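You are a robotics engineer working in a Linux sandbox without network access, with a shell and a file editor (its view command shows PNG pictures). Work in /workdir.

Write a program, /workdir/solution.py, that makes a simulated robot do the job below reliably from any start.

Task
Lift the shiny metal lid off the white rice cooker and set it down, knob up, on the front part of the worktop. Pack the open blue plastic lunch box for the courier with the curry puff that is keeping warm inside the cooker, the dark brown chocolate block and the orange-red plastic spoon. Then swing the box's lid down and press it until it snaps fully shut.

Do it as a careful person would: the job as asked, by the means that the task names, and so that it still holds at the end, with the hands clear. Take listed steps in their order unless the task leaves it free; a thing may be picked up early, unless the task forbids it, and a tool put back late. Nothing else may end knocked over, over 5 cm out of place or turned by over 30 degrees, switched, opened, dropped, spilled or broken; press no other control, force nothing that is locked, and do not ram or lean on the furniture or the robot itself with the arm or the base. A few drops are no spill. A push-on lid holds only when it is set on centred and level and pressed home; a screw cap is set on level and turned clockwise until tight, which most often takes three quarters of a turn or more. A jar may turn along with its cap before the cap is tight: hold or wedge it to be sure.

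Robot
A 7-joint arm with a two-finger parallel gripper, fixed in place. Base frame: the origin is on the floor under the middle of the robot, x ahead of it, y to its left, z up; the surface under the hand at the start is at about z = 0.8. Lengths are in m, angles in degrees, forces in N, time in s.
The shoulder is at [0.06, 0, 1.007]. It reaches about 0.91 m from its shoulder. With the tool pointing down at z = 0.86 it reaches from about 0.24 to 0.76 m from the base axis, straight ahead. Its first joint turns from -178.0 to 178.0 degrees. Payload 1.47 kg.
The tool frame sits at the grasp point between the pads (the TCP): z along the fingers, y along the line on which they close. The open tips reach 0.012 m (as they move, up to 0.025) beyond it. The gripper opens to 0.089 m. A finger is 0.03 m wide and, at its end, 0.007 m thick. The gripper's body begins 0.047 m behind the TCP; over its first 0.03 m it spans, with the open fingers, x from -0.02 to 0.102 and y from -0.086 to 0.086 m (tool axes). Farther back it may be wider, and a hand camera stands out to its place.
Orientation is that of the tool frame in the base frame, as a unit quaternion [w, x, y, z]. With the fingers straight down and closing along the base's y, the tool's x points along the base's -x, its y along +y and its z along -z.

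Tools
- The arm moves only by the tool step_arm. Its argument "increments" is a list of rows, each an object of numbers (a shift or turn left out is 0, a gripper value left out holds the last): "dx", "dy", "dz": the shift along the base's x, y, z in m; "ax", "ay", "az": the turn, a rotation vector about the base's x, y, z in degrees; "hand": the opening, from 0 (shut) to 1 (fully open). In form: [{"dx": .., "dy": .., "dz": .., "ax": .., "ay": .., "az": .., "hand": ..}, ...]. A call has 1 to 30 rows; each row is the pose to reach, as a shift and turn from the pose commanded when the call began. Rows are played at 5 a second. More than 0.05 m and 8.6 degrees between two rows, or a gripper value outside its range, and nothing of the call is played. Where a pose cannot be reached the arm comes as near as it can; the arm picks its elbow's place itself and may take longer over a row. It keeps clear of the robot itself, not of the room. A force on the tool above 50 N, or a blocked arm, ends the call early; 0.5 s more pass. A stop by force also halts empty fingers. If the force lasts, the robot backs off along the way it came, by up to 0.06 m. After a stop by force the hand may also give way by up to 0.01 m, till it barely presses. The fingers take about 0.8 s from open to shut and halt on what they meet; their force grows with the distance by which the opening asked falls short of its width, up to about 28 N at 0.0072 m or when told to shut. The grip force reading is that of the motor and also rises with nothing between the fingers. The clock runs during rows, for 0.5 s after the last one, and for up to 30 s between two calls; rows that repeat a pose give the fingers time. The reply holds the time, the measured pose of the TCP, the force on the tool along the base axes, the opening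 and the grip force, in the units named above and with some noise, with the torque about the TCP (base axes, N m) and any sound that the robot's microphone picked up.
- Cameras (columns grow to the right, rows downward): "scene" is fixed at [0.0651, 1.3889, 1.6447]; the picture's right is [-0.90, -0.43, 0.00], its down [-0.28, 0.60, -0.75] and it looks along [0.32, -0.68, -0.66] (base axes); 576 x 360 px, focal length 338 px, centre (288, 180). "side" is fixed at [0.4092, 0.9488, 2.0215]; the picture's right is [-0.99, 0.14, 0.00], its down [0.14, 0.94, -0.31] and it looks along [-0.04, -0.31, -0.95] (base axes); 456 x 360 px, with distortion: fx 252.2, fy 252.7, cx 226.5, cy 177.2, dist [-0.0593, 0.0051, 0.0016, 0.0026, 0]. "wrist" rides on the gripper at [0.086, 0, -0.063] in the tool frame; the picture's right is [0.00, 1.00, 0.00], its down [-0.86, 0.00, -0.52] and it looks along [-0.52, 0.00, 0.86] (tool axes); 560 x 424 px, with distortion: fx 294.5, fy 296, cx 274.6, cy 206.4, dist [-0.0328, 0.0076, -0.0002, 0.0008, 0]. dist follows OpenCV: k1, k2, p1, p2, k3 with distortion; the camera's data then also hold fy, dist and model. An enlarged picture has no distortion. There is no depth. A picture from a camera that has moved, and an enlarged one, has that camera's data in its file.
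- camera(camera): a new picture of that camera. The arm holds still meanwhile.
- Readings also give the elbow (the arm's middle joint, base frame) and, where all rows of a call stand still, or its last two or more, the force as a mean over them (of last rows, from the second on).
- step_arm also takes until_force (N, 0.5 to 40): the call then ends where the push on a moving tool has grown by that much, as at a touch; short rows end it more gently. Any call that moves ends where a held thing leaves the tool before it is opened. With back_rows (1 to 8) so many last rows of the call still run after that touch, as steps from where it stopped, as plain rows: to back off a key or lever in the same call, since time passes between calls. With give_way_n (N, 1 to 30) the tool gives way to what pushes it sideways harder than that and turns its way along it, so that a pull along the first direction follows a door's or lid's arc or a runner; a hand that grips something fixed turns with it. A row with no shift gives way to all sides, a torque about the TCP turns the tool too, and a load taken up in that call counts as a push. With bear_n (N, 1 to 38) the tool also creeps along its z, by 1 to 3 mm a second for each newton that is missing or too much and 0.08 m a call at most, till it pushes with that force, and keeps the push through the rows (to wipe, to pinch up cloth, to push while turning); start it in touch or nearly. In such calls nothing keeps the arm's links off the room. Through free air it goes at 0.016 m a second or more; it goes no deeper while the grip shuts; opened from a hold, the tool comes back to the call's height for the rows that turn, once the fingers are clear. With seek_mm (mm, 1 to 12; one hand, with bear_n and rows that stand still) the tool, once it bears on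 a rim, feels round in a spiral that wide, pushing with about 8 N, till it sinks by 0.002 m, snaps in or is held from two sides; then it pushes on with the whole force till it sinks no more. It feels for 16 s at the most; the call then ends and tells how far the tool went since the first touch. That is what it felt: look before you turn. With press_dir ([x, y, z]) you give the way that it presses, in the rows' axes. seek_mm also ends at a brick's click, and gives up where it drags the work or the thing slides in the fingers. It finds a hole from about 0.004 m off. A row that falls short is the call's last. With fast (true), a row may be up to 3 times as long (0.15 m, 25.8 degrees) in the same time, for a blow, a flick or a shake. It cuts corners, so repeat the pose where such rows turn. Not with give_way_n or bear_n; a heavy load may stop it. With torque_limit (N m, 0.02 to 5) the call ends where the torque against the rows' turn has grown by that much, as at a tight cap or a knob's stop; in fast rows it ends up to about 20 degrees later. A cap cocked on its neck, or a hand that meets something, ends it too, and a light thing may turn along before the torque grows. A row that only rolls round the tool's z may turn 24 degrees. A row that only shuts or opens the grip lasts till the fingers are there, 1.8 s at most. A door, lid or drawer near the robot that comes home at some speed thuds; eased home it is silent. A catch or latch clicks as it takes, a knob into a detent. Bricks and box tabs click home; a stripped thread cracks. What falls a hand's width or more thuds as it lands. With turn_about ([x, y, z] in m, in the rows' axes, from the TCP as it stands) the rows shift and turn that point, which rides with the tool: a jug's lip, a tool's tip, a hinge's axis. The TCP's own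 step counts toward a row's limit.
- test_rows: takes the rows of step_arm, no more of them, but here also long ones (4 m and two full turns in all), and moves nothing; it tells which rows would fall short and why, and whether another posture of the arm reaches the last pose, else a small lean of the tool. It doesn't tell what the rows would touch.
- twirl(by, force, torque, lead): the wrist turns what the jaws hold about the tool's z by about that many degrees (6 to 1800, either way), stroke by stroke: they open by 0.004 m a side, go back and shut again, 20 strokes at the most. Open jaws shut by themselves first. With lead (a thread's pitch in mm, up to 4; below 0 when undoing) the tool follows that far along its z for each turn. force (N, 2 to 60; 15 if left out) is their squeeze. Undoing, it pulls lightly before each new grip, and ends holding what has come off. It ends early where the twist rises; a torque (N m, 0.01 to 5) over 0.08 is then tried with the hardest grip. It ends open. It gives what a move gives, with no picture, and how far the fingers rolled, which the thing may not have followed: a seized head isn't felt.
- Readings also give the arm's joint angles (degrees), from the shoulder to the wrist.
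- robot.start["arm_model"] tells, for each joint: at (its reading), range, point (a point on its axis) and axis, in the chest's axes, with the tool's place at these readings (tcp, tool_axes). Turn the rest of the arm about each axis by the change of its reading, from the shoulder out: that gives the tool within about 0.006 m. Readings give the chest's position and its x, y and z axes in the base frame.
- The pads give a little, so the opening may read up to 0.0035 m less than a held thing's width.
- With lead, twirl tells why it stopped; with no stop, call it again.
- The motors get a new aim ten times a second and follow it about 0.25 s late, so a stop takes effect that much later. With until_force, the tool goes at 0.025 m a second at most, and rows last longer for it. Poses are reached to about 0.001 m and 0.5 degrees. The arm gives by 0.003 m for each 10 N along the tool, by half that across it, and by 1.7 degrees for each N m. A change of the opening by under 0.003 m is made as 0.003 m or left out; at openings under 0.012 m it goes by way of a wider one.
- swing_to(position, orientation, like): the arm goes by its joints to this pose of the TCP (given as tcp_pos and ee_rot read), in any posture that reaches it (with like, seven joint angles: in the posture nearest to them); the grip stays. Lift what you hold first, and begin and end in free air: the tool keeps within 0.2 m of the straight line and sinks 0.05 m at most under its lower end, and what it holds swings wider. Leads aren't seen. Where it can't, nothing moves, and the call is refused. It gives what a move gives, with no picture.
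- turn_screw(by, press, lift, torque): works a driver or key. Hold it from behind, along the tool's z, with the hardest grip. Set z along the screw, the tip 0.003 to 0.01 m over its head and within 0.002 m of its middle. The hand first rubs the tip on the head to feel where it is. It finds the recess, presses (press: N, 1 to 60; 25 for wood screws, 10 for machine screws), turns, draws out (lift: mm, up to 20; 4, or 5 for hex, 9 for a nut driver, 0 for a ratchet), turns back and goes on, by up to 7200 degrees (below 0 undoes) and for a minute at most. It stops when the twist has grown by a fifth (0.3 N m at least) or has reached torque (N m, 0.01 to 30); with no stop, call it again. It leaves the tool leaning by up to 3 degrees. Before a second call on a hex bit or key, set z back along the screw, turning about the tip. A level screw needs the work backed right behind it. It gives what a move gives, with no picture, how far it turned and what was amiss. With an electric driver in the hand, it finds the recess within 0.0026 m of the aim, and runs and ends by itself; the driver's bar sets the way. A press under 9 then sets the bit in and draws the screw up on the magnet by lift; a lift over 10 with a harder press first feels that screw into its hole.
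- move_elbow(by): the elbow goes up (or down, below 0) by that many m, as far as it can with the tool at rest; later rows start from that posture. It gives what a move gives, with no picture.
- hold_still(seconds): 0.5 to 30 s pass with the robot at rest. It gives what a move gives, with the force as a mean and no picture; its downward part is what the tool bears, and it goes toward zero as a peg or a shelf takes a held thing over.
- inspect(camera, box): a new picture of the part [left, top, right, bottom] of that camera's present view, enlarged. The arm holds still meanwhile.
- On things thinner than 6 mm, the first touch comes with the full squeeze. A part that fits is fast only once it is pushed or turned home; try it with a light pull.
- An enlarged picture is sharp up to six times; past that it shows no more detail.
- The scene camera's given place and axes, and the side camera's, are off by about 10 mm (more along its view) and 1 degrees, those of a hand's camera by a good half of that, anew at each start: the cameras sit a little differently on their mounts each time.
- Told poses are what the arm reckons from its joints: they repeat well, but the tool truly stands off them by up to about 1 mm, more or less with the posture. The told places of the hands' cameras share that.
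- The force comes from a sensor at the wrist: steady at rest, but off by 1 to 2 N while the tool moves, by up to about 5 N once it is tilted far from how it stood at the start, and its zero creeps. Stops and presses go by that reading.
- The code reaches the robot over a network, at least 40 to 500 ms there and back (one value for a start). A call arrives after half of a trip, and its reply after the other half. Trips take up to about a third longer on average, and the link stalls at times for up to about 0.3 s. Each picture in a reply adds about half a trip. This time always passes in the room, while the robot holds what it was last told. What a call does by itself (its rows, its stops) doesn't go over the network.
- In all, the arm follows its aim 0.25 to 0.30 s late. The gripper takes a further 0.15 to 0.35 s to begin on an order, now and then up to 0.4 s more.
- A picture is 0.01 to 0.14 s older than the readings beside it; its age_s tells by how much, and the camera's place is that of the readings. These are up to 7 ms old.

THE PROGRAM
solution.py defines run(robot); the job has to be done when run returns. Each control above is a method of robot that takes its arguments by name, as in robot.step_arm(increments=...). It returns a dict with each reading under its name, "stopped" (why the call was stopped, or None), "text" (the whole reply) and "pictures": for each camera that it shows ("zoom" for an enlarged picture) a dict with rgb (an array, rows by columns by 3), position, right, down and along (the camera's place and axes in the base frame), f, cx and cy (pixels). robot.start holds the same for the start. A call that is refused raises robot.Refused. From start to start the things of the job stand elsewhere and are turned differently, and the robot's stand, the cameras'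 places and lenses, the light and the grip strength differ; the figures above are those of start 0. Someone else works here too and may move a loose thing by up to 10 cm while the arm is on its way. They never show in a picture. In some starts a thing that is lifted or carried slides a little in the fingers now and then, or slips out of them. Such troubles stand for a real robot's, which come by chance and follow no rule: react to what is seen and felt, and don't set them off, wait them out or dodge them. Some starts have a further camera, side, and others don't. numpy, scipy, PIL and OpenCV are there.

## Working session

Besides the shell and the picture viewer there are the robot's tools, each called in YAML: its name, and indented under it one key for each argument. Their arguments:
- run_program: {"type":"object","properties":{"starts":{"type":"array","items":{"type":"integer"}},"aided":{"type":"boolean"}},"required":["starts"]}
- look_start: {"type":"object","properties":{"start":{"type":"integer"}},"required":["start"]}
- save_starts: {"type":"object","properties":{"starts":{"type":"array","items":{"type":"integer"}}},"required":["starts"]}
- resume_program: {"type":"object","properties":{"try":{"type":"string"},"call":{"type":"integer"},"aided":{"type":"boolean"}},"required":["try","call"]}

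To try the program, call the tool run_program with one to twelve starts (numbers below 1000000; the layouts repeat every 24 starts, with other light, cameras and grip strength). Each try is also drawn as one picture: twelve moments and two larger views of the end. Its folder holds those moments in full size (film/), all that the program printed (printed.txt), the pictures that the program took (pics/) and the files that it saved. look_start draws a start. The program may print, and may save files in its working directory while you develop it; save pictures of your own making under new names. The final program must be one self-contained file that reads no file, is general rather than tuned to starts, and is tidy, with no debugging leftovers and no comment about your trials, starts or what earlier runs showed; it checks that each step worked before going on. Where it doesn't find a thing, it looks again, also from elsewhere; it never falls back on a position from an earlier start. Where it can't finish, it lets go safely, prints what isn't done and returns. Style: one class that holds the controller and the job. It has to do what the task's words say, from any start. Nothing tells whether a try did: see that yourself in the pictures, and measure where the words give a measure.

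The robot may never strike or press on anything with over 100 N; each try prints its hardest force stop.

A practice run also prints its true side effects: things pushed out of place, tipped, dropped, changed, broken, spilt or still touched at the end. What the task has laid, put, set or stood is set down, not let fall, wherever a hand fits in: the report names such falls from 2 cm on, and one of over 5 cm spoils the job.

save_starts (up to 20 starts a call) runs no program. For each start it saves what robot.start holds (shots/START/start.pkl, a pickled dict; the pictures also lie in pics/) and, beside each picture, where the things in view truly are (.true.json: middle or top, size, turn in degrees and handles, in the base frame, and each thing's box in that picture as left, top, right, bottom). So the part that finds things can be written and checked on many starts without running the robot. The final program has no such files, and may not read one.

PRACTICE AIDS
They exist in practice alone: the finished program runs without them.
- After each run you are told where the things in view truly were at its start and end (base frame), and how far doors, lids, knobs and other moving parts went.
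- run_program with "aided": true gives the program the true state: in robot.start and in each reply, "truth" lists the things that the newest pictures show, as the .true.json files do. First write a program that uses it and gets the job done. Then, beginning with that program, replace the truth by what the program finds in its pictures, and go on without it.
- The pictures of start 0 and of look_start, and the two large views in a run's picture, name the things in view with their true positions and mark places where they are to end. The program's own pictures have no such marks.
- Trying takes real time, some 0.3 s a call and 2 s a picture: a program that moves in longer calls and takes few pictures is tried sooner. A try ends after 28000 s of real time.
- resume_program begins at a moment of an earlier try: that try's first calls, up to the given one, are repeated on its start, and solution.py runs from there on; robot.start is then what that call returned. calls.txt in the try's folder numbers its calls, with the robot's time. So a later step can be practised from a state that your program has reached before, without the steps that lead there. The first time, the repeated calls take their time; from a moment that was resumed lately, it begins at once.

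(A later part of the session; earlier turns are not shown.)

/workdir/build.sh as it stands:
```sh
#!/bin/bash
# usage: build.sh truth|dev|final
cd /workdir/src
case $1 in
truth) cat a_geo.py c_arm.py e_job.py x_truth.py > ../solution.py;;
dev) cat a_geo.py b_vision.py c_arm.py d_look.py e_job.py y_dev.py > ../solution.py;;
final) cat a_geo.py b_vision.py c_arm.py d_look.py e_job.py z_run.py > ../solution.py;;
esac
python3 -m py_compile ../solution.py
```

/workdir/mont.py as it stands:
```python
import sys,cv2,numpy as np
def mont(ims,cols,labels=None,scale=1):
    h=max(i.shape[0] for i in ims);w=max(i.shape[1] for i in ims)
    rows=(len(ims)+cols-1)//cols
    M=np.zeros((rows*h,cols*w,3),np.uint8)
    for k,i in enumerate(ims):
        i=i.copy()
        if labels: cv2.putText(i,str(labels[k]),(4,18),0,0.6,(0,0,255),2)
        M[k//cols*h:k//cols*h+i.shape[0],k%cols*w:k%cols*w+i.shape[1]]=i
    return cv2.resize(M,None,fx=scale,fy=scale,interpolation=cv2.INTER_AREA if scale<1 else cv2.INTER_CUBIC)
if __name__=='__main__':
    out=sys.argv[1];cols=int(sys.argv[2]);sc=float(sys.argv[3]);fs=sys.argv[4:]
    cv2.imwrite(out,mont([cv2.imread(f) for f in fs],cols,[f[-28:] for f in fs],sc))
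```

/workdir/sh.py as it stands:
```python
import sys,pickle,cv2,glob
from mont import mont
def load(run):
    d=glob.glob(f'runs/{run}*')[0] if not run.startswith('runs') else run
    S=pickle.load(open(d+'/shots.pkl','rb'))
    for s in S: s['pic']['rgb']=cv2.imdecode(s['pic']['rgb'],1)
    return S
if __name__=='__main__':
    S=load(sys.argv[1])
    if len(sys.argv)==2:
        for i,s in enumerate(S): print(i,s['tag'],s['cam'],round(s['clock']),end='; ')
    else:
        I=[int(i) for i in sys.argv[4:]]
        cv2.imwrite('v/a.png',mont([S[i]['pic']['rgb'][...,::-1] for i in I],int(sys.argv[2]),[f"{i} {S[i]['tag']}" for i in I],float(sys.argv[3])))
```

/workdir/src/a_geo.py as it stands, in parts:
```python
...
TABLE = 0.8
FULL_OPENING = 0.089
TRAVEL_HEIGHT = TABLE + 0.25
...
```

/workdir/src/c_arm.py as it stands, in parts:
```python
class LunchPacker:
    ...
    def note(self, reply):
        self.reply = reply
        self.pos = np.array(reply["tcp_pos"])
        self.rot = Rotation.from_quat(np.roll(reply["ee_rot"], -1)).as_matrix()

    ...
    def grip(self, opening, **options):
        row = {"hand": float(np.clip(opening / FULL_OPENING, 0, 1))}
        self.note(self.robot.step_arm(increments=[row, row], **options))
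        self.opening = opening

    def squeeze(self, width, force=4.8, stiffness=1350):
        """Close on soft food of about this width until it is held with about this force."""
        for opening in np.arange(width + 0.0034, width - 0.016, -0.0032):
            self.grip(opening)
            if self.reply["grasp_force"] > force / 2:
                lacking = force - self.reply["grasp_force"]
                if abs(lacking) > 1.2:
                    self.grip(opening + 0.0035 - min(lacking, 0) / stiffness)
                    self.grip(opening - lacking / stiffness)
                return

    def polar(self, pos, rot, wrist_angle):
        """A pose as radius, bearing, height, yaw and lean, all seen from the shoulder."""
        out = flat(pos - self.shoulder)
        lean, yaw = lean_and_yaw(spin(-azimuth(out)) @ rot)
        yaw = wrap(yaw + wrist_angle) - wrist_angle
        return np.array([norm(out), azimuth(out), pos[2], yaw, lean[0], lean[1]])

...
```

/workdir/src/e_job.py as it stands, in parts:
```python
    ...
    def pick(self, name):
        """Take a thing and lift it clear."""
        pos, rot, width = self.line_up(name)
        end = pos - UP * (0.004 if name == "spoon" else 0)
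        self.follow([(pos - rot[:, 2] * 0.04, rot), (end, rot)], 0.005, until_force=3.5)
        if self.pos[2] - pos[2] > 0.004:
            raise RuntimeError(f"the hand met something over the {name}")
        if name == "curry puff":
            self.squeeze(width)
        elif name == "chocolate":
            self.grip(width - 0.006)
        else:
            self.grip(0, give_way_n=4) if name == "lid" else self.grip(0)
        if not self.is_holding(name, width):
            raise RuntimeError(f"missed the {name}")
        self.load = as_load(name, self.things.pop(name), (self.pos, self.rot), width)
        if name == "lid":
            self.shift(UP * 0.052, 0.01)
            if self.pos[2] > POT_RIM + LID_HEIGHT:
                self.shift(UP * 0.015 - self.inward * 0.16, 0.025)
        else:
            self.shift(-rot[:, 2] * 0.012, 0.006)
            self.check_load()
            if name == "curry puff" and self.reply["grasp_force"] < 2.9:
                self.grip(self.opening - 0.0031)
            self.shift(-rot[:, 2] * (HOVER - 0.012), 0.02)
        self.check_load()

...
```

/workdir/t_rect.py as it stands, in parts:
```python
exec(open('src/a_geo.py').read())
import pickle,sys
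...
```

run_program:
  starts: [1,3,7,9,15,21]
  aided: true

```text
start 1: the program ran to its end; ended at 253 s after 114 calls; force stops 0; side effects: none; picture: runs/014_start1/film.png
truly, at the start (base frame, m): rice cooker lid middle [0.668, 0.378, 0.982], turned -90.0 degrees; worktop top [0.226, 0.41, 0.8], turned -135.0 degrees; lunch box top [0.491, 0.027, 0.804], turned -172.0 degrees; chocolate block middle [0.264, 0.286, 0.81], turned -31.0 degrees; soup spoon middle [0.182, 0.409, 0.803], turned 118.0 degrees; lunch box lid middle [0.506, -0.084, 0.91], turned to 105.0 degrees (shut 0.0, open 105.0); canister lid middle [0.562, 0.548, 1.045], turned -135.0 degrees
truly, at the end (base frame, m): rice cooker lid middle [0.029, 0.605, 0.828], turned -74.0 degrees; worktop top [0.226, 0.41, 0.8], turned -135.0 degrees; lunch box top [0.492, 0.027, 0.804], turned -172.0 degrees; chocolate block middle [0.44, 0.042, 0.814], turned 124.0 degrees; soup spoon middle [0.495, 0.0, 0.807], turned 5.0 degrees; lunch box lid middle [0.492, 0.03, 0.867], turned to -0.0 degrees (shut 0.0, open 105.0); lunch box middle [0.492, 0.027, 0.821], turned -172.0 degrees; mixer whisk middle [0.74, 0.104, 1.078], turned to -0.0 degrees (shut 0.0, open 360.0); cook lever middle [0.538, 0.378, 0.871], turned to -0.0 degrees (shut 0.0, open 16.0); rice cooker pot middle [0.668, 0.378, 0.899], turned -90.0 degrees; rice cooker middle [0.664, 0.378, 0.875], turned -90.0 degrees; rice cooker cord middle [0.748, 0.294, 0.812]; mixer head middle [0.869, 0.233, 1.142], turned to 52.0 degrees (shut 0.0, open 52.0); stand mixer middle [0.813, 0.177, 0.924], turned -45.0 degrees; dispenser tap middle [0.807, -0.168, 1.231], turned to 0.0 degrees (shut 0.0, open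 60.0)
truly, parts that move: lunch box lid turns from 0 (shut) to 105 (open) degrees: 105 at the start, -0 to 105 on the way, -0 at the end; cook lever turns from 0 (shut) to 16 (open) degrees: -0 at the start, -0 to -0 on the way, -0 at the end; mixer whisk turns from 0 (shut) to 360 (open) degrees: -0 at the start, -0 to -0 on the way, -0 at the end; mixer head turns from 0 (shut) to 52 (open) degrees: 52 at the start, 52 to 52 on the way, 52 at the end; water temperature dial turns from 0 (shut) to 240 (open) degrees: 0 at the start, 0 to 0 on the way, 0 at the end; cutlery unit top drawer slides from 0 (shut) to 380 (open) mm: 0 at the start, 0 to 0 on the way, 0 at the end; pot cupboard right door turns from 0 (shut) to 92 (open) degrees: 0 at the start, 0 to 0 on the way, 0 at the end; pot cupboard left door turns from 0 (shut) to 92 (open) degrees: 0 at the start, 0 to 0 on the way, 0 at the end
The lunch box is packed and shut.
kn=12 li=9 grcu=20 pacu=0 grch=6 pach=0 grsp=2 pasp=0 sw=0 cpu 24 t 253

start 3: the program ran to its end; ended at 268 s after 119 calls; force stops 0; side effects: none; picture: runs/014_start3/film.png
truly, at the start (base frame, m): rice cooker lid middle [0.661, -0.315, 0.982], turned 180.0 degrees; worktop top [0.693, 0.127, 0.8], turned 135.0 degrees; lunch box top [0.305, -0.206, 0.804], turned -74.0 degrees; chocolate block middle [0.655, 0.228, 0.81], turned -141.0 degrees; soup spoon middle [0.453, -0.083, 0.803], turned 172.0 degrees; lunch box lid middle [0.412, -0.175, 0.91], turned to 105.0 degrees (shut 0.0, open 105.0); mixer whisk middle [0.387, -0.387, 1.078], turned to -0.0 degrees (shut 0.0, open 360.0); lunch box middle [0.305, -0.206, 0.821], turned -74.0 degrees
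truly, at the end (base frame, m): rice cooker lid middle [0.635, 0.025, 0.828], turned -150.0 degrees; worktop top [0.693, 0.127, 0.8], turned 135.0 degrees; lunch box top [0.306, -0.207, 0.804], turned -74.0 degrees; chocolate block middle [0.273, -0.165, 0.814], turned -156.0 degrees; soup spoon middle [0.334, -0.199, 0.807], turned -72.0 degrees; lunch box lid middle [0.303, -0.207, 0.867], turned to -0.0 degrees (shut 0.0, open 105.0); mixer whisk middle [0.387, -0.387, 1.078], turned to -0.0 degrees (shut 0.0, open 360.0); lunch box middle [0.306, -0.207, 0.821], turned -74.0 degrees; mixer head middle [0.516, -0.516, 1.142], turned to 52.0 degrees (shut 0.0, open 52.0); stand mixer middle [0.46, -0.46, 0.924], turned -135.0 degrees; rice cooker cord middle [0.576, -0.394, 0.812]; cook lever middle [0.661, -0.185, 0.871], turned to -0.0 degrees (shut 0.0, open 16.0); rice cooker pot middle [0.661, -0.315, 0.899], turned 180.0 degrees
truly, parts that move: lunch box lid turns from 0 (shut) to 105 (open) degrees: 105 at the start, -0 to 105 on the way, -0 at the end; mixer whisk turns from 0 (shut) to 360 (open) degrees: -0 at the start, -0 to -0 on the way, -0 at the end; cook lever turns from 0 (shut) to 16 (open) degrees: -0 at the start, -0 to -0 on the way, -0 at the end; mixer head turns from 0 (shut) to 52 (open) degrees: 52 at the start, 52 to 52 on the way, 52 at the end; water temperature dial turns from 0 (shut) to 240 (open) degrees: 0 at the start, 0 to 0 on the way, 0 at the end
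The lunch box is packed and shut.
kn=4 li=4 grcu=19 pacu=0 grch=6 pach=0 grsp=2 pasp=0 sw=0 cpu 26 t 268

start 7: the program ran to its end; ended at 274 s after 123 calls; force stops 0; side effects: none; picture: runs/014_start7/film.png
truly, at the start (base frame, m): rice cooker lid middle [0.74, 0.245, 0.982], turned -135.0 degrees; worktop top [0.45, 0.58, 0.8], turned 180.0 degrees; lunch box top [0.388, 0.178, 0.804], turned -84.0 degrees; chocolate block middle [0.467, 0.386, 0.81], turned -13.0 degrees; soup spoon middle [0.369, 0.615, 0.803], turned -76.0 degrees; lunch box lid middle [0.499, 0.189, 0.91], turned to 105.0 degrees (shut 0.0, open 105.0); mixer whisk middle [0.597, 0.0, 1.078], turned to -0.0 degrees (shut 0.0, open 360.0); lunch box middle [0.388, 0.178, 0.821], turned -84.0 degrees; mixer head middle [0.779, 0.0, 1.142], turned to 52.0 degrees (shut 0.0, open 52.0); water temperature dial middle [0.405, -0.24, 1.165], turned to 0.0 degrees (shut 0.0, open 240.0); dispenser tap middle [0.452, -0.24, 1.231], turned to 0.0 degrees (shut 0.0, open 60.0); cook lever middle [0.648, 0.337, 0.871], turned to -0.0 degrees (shut 0.0, open 16.0); rice cooker pot middle [0.74, 0.245, 0.899], turned -135.0 degrees; stand mixer middle [0.7, 0.0, 0.924], turned -90.0 degrees; rice cooker middle [0.737, 0.248, 0.875], turned -135.0 degrees; rice cooker cord middle [0.736, 0.128, 0.812]
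truly, at the end (base frame, m): rice cooker lid middle [0.33, 0.435, 0.828], turned -121.0 degrees; worktop top [0.45, 0.58, 0.8], turned 180.0 degrees; lunch box top [0.393, 0.18, 0.804], turned -85.0 degrees; chocolate block middle [0.369, 0.228, 0.814], turned 124.0 degrees; soup spoon middle [0.421, 0.183, 0.807], turned -83.0 degrees; lunch box lid middle [0.39, 0.18, 0.867], turned to -0.0 degrees (shut 0.0, open 105.0); lunch box middle [0.393, 0.18, 0.821], turned -85.0 degrees; mixer whisk middle [0.597, 0.0, 1.078], turned to -0.0 degrees (shut 0.0, open 360.0); cook lever middle [0.648, 0.337, 0.871], turned to -0.0 degrees (shut 0.0, open 16.0); water temperature dial middle [0.405, -0.24, 1.165], turned to 0.0 degrees (shut 0.0, open 240.0); rice cooker pot middle [0.74, 0.245, 0.899], turned -135.0 degrees; rice cooker middle [0.737, 0.248, 0.875], turned -135.0 degrees
truly, parts that move: lunch box lid turns from 0 (shut) to 105 (open) degrees: 105 at the start, -0 to 105 on the way, -0 at the end; mixer whisk turns from 0 (shut) to 360 (open) degrees: -0 at the start, -0 to -0 on the way, -0 at the end; mixer head turns from 0 (shut) to 52 (open) degrees: 52 at the start, 52 to 52 on the way, 52 at the end; water temperature dial turns from 0 (shut) to 240 (open) degrees: 0 at the start, 0 to 0 on the way, 0 at the end; dispenser tap turns from 0 (shut) to 60 (open) degrees: 0 at the start, 0 to 0 on the way, 0 at the end; cook lever turns from 0 (shut) to 16 (open) degrees: -0 at the start, -0 to -0 on the way, -0 at the end; pot cupboard right door turns from 0 (shut) to 92 (open) degrees: 0 at the start, 0 to 0 on the way, 0 at the end; cutlery unit top drawer slides from 0 (shut) to 380 (open) mm: 0 at the start, 0 to 0 on the way, 0 at the end
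The lunch box is packed and shut.
kn=54 li=50 grcu=20 pacu=0 grch=6 pach=0 grsp=3 pasp=0 sw=0 cpu 30 t 274

start 9: the program ran to its end; ended at 313 s after 131 calls; force stops 0; side effects: none; picture: runs/014_start9/film.png
truly, at the start (base frame, m): rice cooker lid middle [0.69, 0.245, 0.982], turned -135.0 degrees; worktop top [0.4, 0.58, 0.8], turned 180.0 degrees; lunch box top [0.306, 0.241, 0.804], turned 87.0 degrees; chocolate block middle [0.538, 0.481, 0.81], turned 0.0 degrees; soup spoon middle [0.397, 0.575, 0.803], turned -43.0 degrees; lunch box lid middle [0.194, 0.246, 0.91], turned to 105.0 degrees (shut 0.0, open 105.0); mixer whisk middle [0.547, 0.0, 1.078], turned to -0.0 degrees (shut 0.0, open 360.0); lunch box middle [0.306, 0.241, 0.821], turned 87.0 degrees; cook lever middle [0.598, 0.337, 0.871], turned to -0.0 degrees (shut 0.0, open 16.0); canister lid middle [0.735, 0.44, 1.045], turned 180.0 degrees; mixer head middle [0.729, 0.0, 1.142], turned to 52.0 degrees (shut 0.0, open 52.0)
truly, at the end (base frame, m): rice cooker lid middle [0.343, 0.747, 0.828], turned -68.0 degrees; worktop top [0.4, 0.58, 0.8], turned 180.0 degrees; lunch box top [0.306, 0.241, 0.804], turned 87.0 degrees; chocolate block middle [0.327, 0.291, 0.814], turned 144.0 degrees; soup spoon middle [0.279, 0.246, 0.807], turned 89.0 degrees; lunch box lid middle [0.309, 0.241, 0.867], turned to -0.0 degrees (shut 0.0, open 105.0); lunch box middle [0.306, 0.241, 0.821], turned 87.0 degrees; mixer whisk middle [0.547, 0.0, 1.078], turned to -0.0 degrees (shut 0.0, open 360.0); cook lever middle [0.598, 0.337, 0.871], turned to -0.0 degrees (shut 0.0, open 16.0); rice cooker pot middle [0.69, 0.245, 0.899], turned -135.0 degrees; rice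 cooker middle [0.687, 0.248, 0.875], turned -135.0 degrees; rice cooker cord middle [0.686, 0.129, 0.812]; canister lid middle [0.735, 0.44, 1.045], turned 180.0 degrees
truly, parts that move: lunch box lid turns from 0 (shut) to 105 (open) degrees: 105 at the start, -0 to 105 on the way, -0 at the end; mixer whisk turns from 0 (shut) to 360 (open) degrees: -0 at the start, -0 to -0 on the way, -0 at the end; cook lever turns from 0 (shut) to 16 (open) degrees: -0 at the start, -0 to -0 on the way, -0 at the end; mixer head turns from 0 (shut) to 52 (open) degrees: 52 at the start, 52 to 52 on the way, 52 at the end; pot cupboard left door turns from 0 (shut) to 92 (open) degrees: 0 at the start, 0 to 0 on the way, 0 at the end; cutlery unit top drawer slides from 0 (shut) to 380 (open) mm: 0 at the start, 0 to 0 on the way, 0 at the end; pot cupboard right door turns from 0 (shut) to 92 (open) degrees: 0 at the start, 0 to 0 on the way, 0 at the end
The lunch box is packed and shut.
kn=17 li=12 grcu=20 pacu=0 grch=14 grch=6 pach=0 grsp=4 pasp=0 sw=0 cpu 34 t 313

start 15: the program ran to its end; ended at 298 s after 116 calls; force stops 0; side effects: none; picture: runs/014_start15/film.png
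truly, at the start (base frame, m): rice cooker lid middle [0.69, 0.295, 0.982], turned -135.0 degrees; worktop top [0.4, 0.63, 0.8], turned 180.0 degrees; lunch box top [0.3, 0.306, 0.804], turned -109.0 degrees; chocolate block middle [0.474, 0.411, 0.81], turned 140.0 degrees; soup spoon middle [0.379, 0.699, 0.803], turned -50.0 degrees; lunch box lid middle [0.406, 0.269, 0.91], turned to 105.0 degrees (shut 0.0, open 105.0); mixer whisk middle [0.547, 0.05, 1.078], turned to -0.0 degrees (shut 0.0, open 360.0); mixer head middle [0.729, 0.05, 1.142], turned to 52.0 degrees (shut 0.0, open 52.0); mixer bowl middle [0.691, -0.205, 1.293], turned -120.0 degrees
truly, at the end (base frame, m): rice cooker lid middle [0.345, 0.544, 0.828], turned -98.0 degrees; worktop top [0.4, 0.63, 0.8], turned 180.0 degrees; lunch box top [0.301, 0.307, 0.804], turned -109.0 degrees; chocolate block middle [0.302, 0.365, 0.814], turned -78.0 degrees; soup spoon middle [0.331, 0.302, 0.807], turned -117.0 degrees; lunch box lid middle [0.299, 0.308, 0.867], turned to -0.0 degrees (shut 0.0, open 105.0); lunch box middle [0.301, 0.307, 0.821], turned -109.0 degrees; cook lever middle [0.598, 0.387, 0.871], turned to -0.0 degrees (shut 0.0, open 16.0); mixer whisk middle [0.547, 0.05, 1.078], turned to -0.0 degrees (shut 0.0, open 360.0)
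truly, parts that move: lunch box lid turns from 0 (shut) to 105 (open) degrees: 105 at the start, -0 to 105 on the way, -0 at the end; mixer whisk turns from 0 (shut) to 360 (open) degrees: -0 at the start, -0 to -0 on the way, -0 at the end; mixer head turns from 0 (shut) to 52 (open) degrees: 52 at the start, 52 to 52 on the way, 52 at the end; cook lever turns from 0 (shut) to 16 (open) degrees: -0 at the start, -0 to -0 on the way, -0 at the end; cutlery unit top drawer slides from 0 (shut) to 380 (open) mm: 0 at the start, 0 to 0 on the way, 0 at the end; pot cupboard right door turns from 0 (shut) to 92 (open) degrees: 0 at the start, 0 to 0 on the way, 0 at the end; pot cupboard left door turns from 0 (shut) to 92 (open) degrees: 0 at the start, 0 to 0 on the way, 0 at the end
The lunch box is packed and shut.
kn=25 li=19 grcu=22 pacu=2 grch=10 pach=0 grsp=50 pasp=9 sw=0 cpu 30 t 298

start 21: the program ran to its end; ended at 257 s after 114 calls; force stops 0; side effects: none; picture: runs/014_start21/film.png
truly, at the start (base frame, m): rice cooker lid middle [0.69, 0.295, 0.982], turned -135.0 degrees; worktop top [0.4, 0.63, 0.8], turned 180.0 degrees; lunch box top [0.381, 0.148, 0.804], turned -78.0 degrees; chocolate block middle [0.365, 0.528, 0.81], turned 21.0 degrees; soup spoon middle [0.319, 0.702, 0.803], turned 129.0 degrees; lunch box lid middle [0.49, 0.172, 0.91], turned to 105.0 degrees (shut 0.0, open 105.0); dispenser tap middle [0.402, -0.19, 1.231], turned to 0.0 degrees (shut 0.0, open 60.0); water temperature dial middle [0.355, -0.19, 1.165], turned to 0.0 degrees (shut 0.0, open 240.0); mixer whisk middle [0.547, 0.05, 1.078], turned to -0.0 degrees (shut 0.0, open 360.0); mixer head middle [0.729, 0.05, 1.142], turned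 to 52.0 degrees (shut 0.0, open 52.0); mixer bowl middle [0.691, -0.205, 1.293], turned -120.0 degrees; lunch box middle [0.381, 0.148, 0.821], turned -78.0 degrees
truly, at the end (base frame, m): rice cooker lid middle [0.401, 0.395, 0.828], turned -21.0 degrees; worktop top [0.4, 0.63, 0.8], turned 180.0 degrees; lunch box top [0.383, 0.149, 0.804], turned -78.0 degrees; chocolate block middle [0.353, 0.194, 0.814], turned 125.0 degrees; soup spoon middle [0.412, 0.154, 0.807], turned -76.0 degrees; lunch box lid middle [0.381, 0.148, 0.867], turned to -0.0 degrees (shut 0.0, open 105.0); mixer whisk middle [0.547, 0.05, 1.078], turned to -0.0 degrees (shut 0.0, open 360.0); lunch box middle [0.383, 0.149, 0.821], turned -78.0 degrees; cook lever middle [0.598, 0.387, 0.871], turned to -0.0 degrees (shut 0.0, open 16.0); mixer head middle [0.729, 0.05, 1.142], turned to 52.0 degrees (shut 0.0, open 52.0); rice cooker pot middle [0.69, 0.295, 0.899], turned -135.0 degrees; rice cooker cord middle [0.686, 0.178, 0.812]; rice cooker middle [0.687, 0.298, 0.875], turned -135.0 degrees; stand mixer middle [0.65, 0.05, 0.924], turned -90.0 degrees
truly, parts that move: lunch box lid turns from 0 (shut) to 105 (open) degrees: 105 at the start, -0 to 105 on the way, -0 at the end; dispenser tap turns from 0 (shut) to 60 (open) degrees: 0 at the start, 0 to 0 on the way, 0 at the end; water temperature dial turns from 0 (shut) to 240 (open) degrees: 0 at the start, 0 to 0 on the way, 0 at the end; mixer whisk turns from 0 (shut) to 360 (open) degrees: -0 at the start, -0 to -0 on the way, -0 at the end; mixer head turns from 0 (shut) to 52 (open) degrees: 52 at the start, 52 to 52 on the way, 52 at the end; cook lever turns from 0 (shut) to 16 (open) degrees: -0 at the start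, -0 to -0 on the way, -0 at the end; cutlery unit top drawer slides from 0 (shut) to 380 (open) mm: 0 at the start, 0 to 0 on the way, 0 at the end; pot cupboard left door turns from 0 (shut) to 92 (open) degrees: 0 at the start, 0 to 0 on the way, 0 at the end
The lunch box is packed and shut.
kn=20 li=15 grcu=22 pacu=0 grch=9 pach=0 grsp=10 pasp=0 sw=1 cpu 29 t 257
```

```bash
cd /workdir; for d in runs/014*; do echo == $d; grep -E "SEEN|RECOVER" $d/log.txt | grep -v -E "was None" | cut -c1-150; grep "SEEN.*puff" $d/log.txt | head -1;  grep -E "stopped|heard" $d/log.txt | grep -v touch | cut -c1-220; done; tail -22 runs/014_start9/log.txt | cut -c1-170; for d in runs/014*; do grep -A11 "plan_grasp curry" $d/log.txt | tail -7 | awk '{printf "%s/%s ", $10,$11}'; echo; done
```

```text
== runs/014_start1
SEEN lid cooker [0.668 0.378 0.838] 0 0 was (array([0.668, 0.378, 0.954]), 0)
SEEN curry puff curry puff [0.675 0.372 0.842] -135 0 was None
== runs/014_start15
SEEN lid cooker [0.69  0.295 0.838] 0 0 was (array([0.69 , 0.295, 0.954]), 0)
SEEN curry puff curry puff [0.273 0.277 0.804] -113 0 was (array([0.275, 0.274, 0.804]), -108)
SEEN chocolate chocolate [0.301 0.364 0.804] -78 0 was (array([0.297, 0.36 , 0.804]), -79)
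SEEN curry puff curry puff [0.69  0.286 0.842] -180 0 was None
== runs/014_start21
SEEN lid cooker [0.69  0.295 0.838] 0 0 was (array([0.69 , 0.295, 0.954]), 0)
SEEN curry puff curry puff [0.69  0.286 0.842] 180 0 was None
== runs/014_start3
SEEN  cooker [ 0.661 -0.315  0.838] 0 0 was (array([ 0.661, -0.315,  0.954]), 0)
SEEN curry puff curry puff [ 0.655 -0.321  0.842] 135 0 was None
== runs/014_start7
SEEN scene curry puff [0.74  0.236 0.842] 180 0 was None
== runs/014_start9
SEEN lid cooker [0.69  0.245 0.838] 0 0 was (array([0.69 , 0.245, 0.954]), 0)
SEEN chocolate chocolate [0.534 0.402 0.8  ] 0 0 was (array([0.538, 0.481, 0.8  ]), 0)
SEEN chocolate chocolate [0.533 0.396 0.8  ] 0 0 was (array([0.534, 0.402, 0.8  ]), 0)
SEEN curry puff curry puff [0.69  0.236 0.842] 180 0 was None
  t264 [0.2629, 0.2034, 1.0386] F [-0.1, 0.3, 0.7] w 0.0199 0.1 [79, -58, -21, 150, -26, 72, 39] 
  t266 [0.2612, 0.2001, 1.0427] F [-0.2, 0.2, 0.1] w 0.0199 0.1 [82, -63, -23, 151, -30, 73, 28] 
  t267 [0.2611, 0.2002, 1.0426] F [-0.5, 0.1, 0.5] w 0.0199 0.0 [61, -58, -10, 152, -13, 66, 13] 
  t269 [0.2611, 0.2001, 1.0426] F [0.0, -0.1, 0.5] w 0.0888 0.0 [61, -58, -10, 152, -13, 66, 13] 
PLAN plan_swing cost 0.0 [0.143 0.25  0.963] r 0.26 yaw,lean [15.  0.  0.] 1.5s
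  t273 [0.2611, 0.2001, 1.0426] F [-0.3, 0.1, 0.3] w 0.0 17.1 [61, -58, -10, 152, -13, 66, 13] 
  t275 [0.1425, 0.249, 1.0323] F [-0.6, 0.1, 0.3] w 0.0 17.2 [82, -44, -7, 142, -5, 81, -9] 
  t279 [0.1427, 0.2507, 0.9629] F [-0.4, 0.2, 0.5] w 0.0 17.3 [81, -43, -8, 153, -5, 69, -9] 
  t289 [0.3398, 0.2395, 0.9284] F [-0.5, -0.1, 0.3] w 0.0 17.1 [75, -20, -32, 140, -13, 57, -35] 
  t290 [0.3397, 0.2394, 0.9784] F [-0.4, 0.0, 0.2] w 0.0 16.9 [76, -23, -31, 134, -13, 66, -34] 
find box
  t294 [0.261, 0.1993, 1.0421] F [0.1, 0.3, 0.0] w 0.0 16.1 [59, -58, -9, 153, -12, 66, 14] 
  t296 [0.261, 0.1994, 1.0422] F [-0.1, 0.0, -0.1] w 0.0888 0.0 [59, -58, -9, 153, -12, 66, 14] 
  t299 [0.261, 0.1994, 1.0422] F [0.0, -0.1, 0.1] w 0.0 20.5 [59, -58, -9, 153, -12, 66, 14] 
  t301 [0.3585, 0.2382, 0.9386] F [-0.4, -0.3, 0.2] w 0.0 20.4 [62, -16, -22, 137, -7, 57, 2] 
  t302 [0.3584, 0.2381, 0.9387] F [-0.2, 0.0, -0.3] w 0.0 20.5 [62, -16, -22, 137, -7, 57, 2] 
  t305 [0.3582, 0.2384, 0.9017] F [-0.4, 0.0, 0.0] w 0.0 21.3 [61, -13, -22, 141, -6, 50, 1] stopped in row 11: touch heard: click
  t307 [0.3572, 0.2381, 0.9203] F [-0.5, 0.0, 0.1] w 0.0 20.0 [61, -14, -22, 139, -6, 54, 1] 
  t309 [0.3582, 0.238, 0.8983] F [0.1, 0.0, 1.0] w 0.0 20.1 [61, -12, -22, 141, -6, 50, 0] stopped in row 7: touch
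  t310 [0.3582, 0.2382, 0.9064] F [-0.1, -0.2, 0.3] w 0.0 20.3 [61, -13, -22, 140, -6, 52, 0] 
  t311 [0.3581, 0.2378, 0.9869] F [-0.3, 0.0, 0.1] w 0.0 20.4 [60, -18, -19, 131, -6, 66, 1] 
  t313 [0.3586, 0.238, 1.0496] F [-0.1, 0.1, 0.1] w 0.0 20.5 [59, -19, -17, 122, -6, 77, 1] 
0.0581/0.1 0.0449/0.1 0.0425/0.9 0.0411/4.3 0.0407/6.2 0.0407/5.9 r/0.47 
0.0446/0.1 0.0432/2.4 0.0407/6.3 0.0432/0.1 0.0418/3.1 0.0418/2.9 0.0418/2.6 
0.0449/0.0 0.0432/2.1 0.0409/6.3 0.0432/0.1 0.0416/3.4 0.0416/3.8 0.0416/3.8 
0.0448/0.0 0.0424/0.8 0.0412/3.9 0.0412/4.3 0.0412/3.8 0.835]/r 0.0412/4.1 
0.0584/0.0 0.0456/0.1 0.0428/0.8 0.0412/4.9 0.0412/5.0 0.0412/4.6 r/0.34 
0.058/0.0 0.0448/0.0 0.0423/0.7 0.0409/6.1 0.0431/0.0 0.0412/10.3 0.0417/3.6 
```

```bash
cd /workdir; python3 - <<'E'
s=open('src/c_arm.py').read()
a=s.index("    def squeeze"); b=s.index("    def polar")
s=s[:a]+'''    def squeeze(self, width, force=4.6, stiffness=1400):
        """Close on soft food of about this width until it is held with about this force."""
        opening = width + 0.0035
        for _ in range(7):
            if abs(opening - self.opening) < SMALLEST_GRIP_STEP:
                self.grip(max(opening, self.opening) + SMALLEST_GRIP_STEP)
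            self.grip(opening)
            self.note(self.robot.hold_still(seconds=0.5))
            lacking = force - self.reply["grasp_force"]
            if abs(lacking) < 1.3:
                return
            opening -= max(lacking, -2) / stiffness

'''+s[b:]
open('src/c_arm.py','w').write(s)
s=open('src/a_geo.py').read()
s=s.replace("FULL_OPENING = 0.089","FULL_OPENING, SMALLEST_GRIP_STEP = 0.089, 0.0031")
open('src/a_geo.py','w').write(s)
s=open('src/e_job.py').read()
s=s.replace('["grasp_force"] < 2.9:\n                self.grip(self.opening - 0.0031)','["grasp_force"] < 2.4:\n                self.grip(self.opening - SMALLEST_GRIP_STEP)')
open('src/e_job.py','w').write(s)
E
./build.sh truth
cat > rep.sh <<'E'
#!/bin/bash
for d in runs/$1*; do echo == $d $(grep -v "^kn=" $d/printed.txt | tail -1 | cut -c1-60); grep -E "SEEN|RECOVER|stopped|ERR" $d/log.txt | grep -v -E "was None|touch|SEEN.* cooker \[" | cut -c1-${2:-200}; done
E
chmod +x rep.sh
```

```text
(no output)
```

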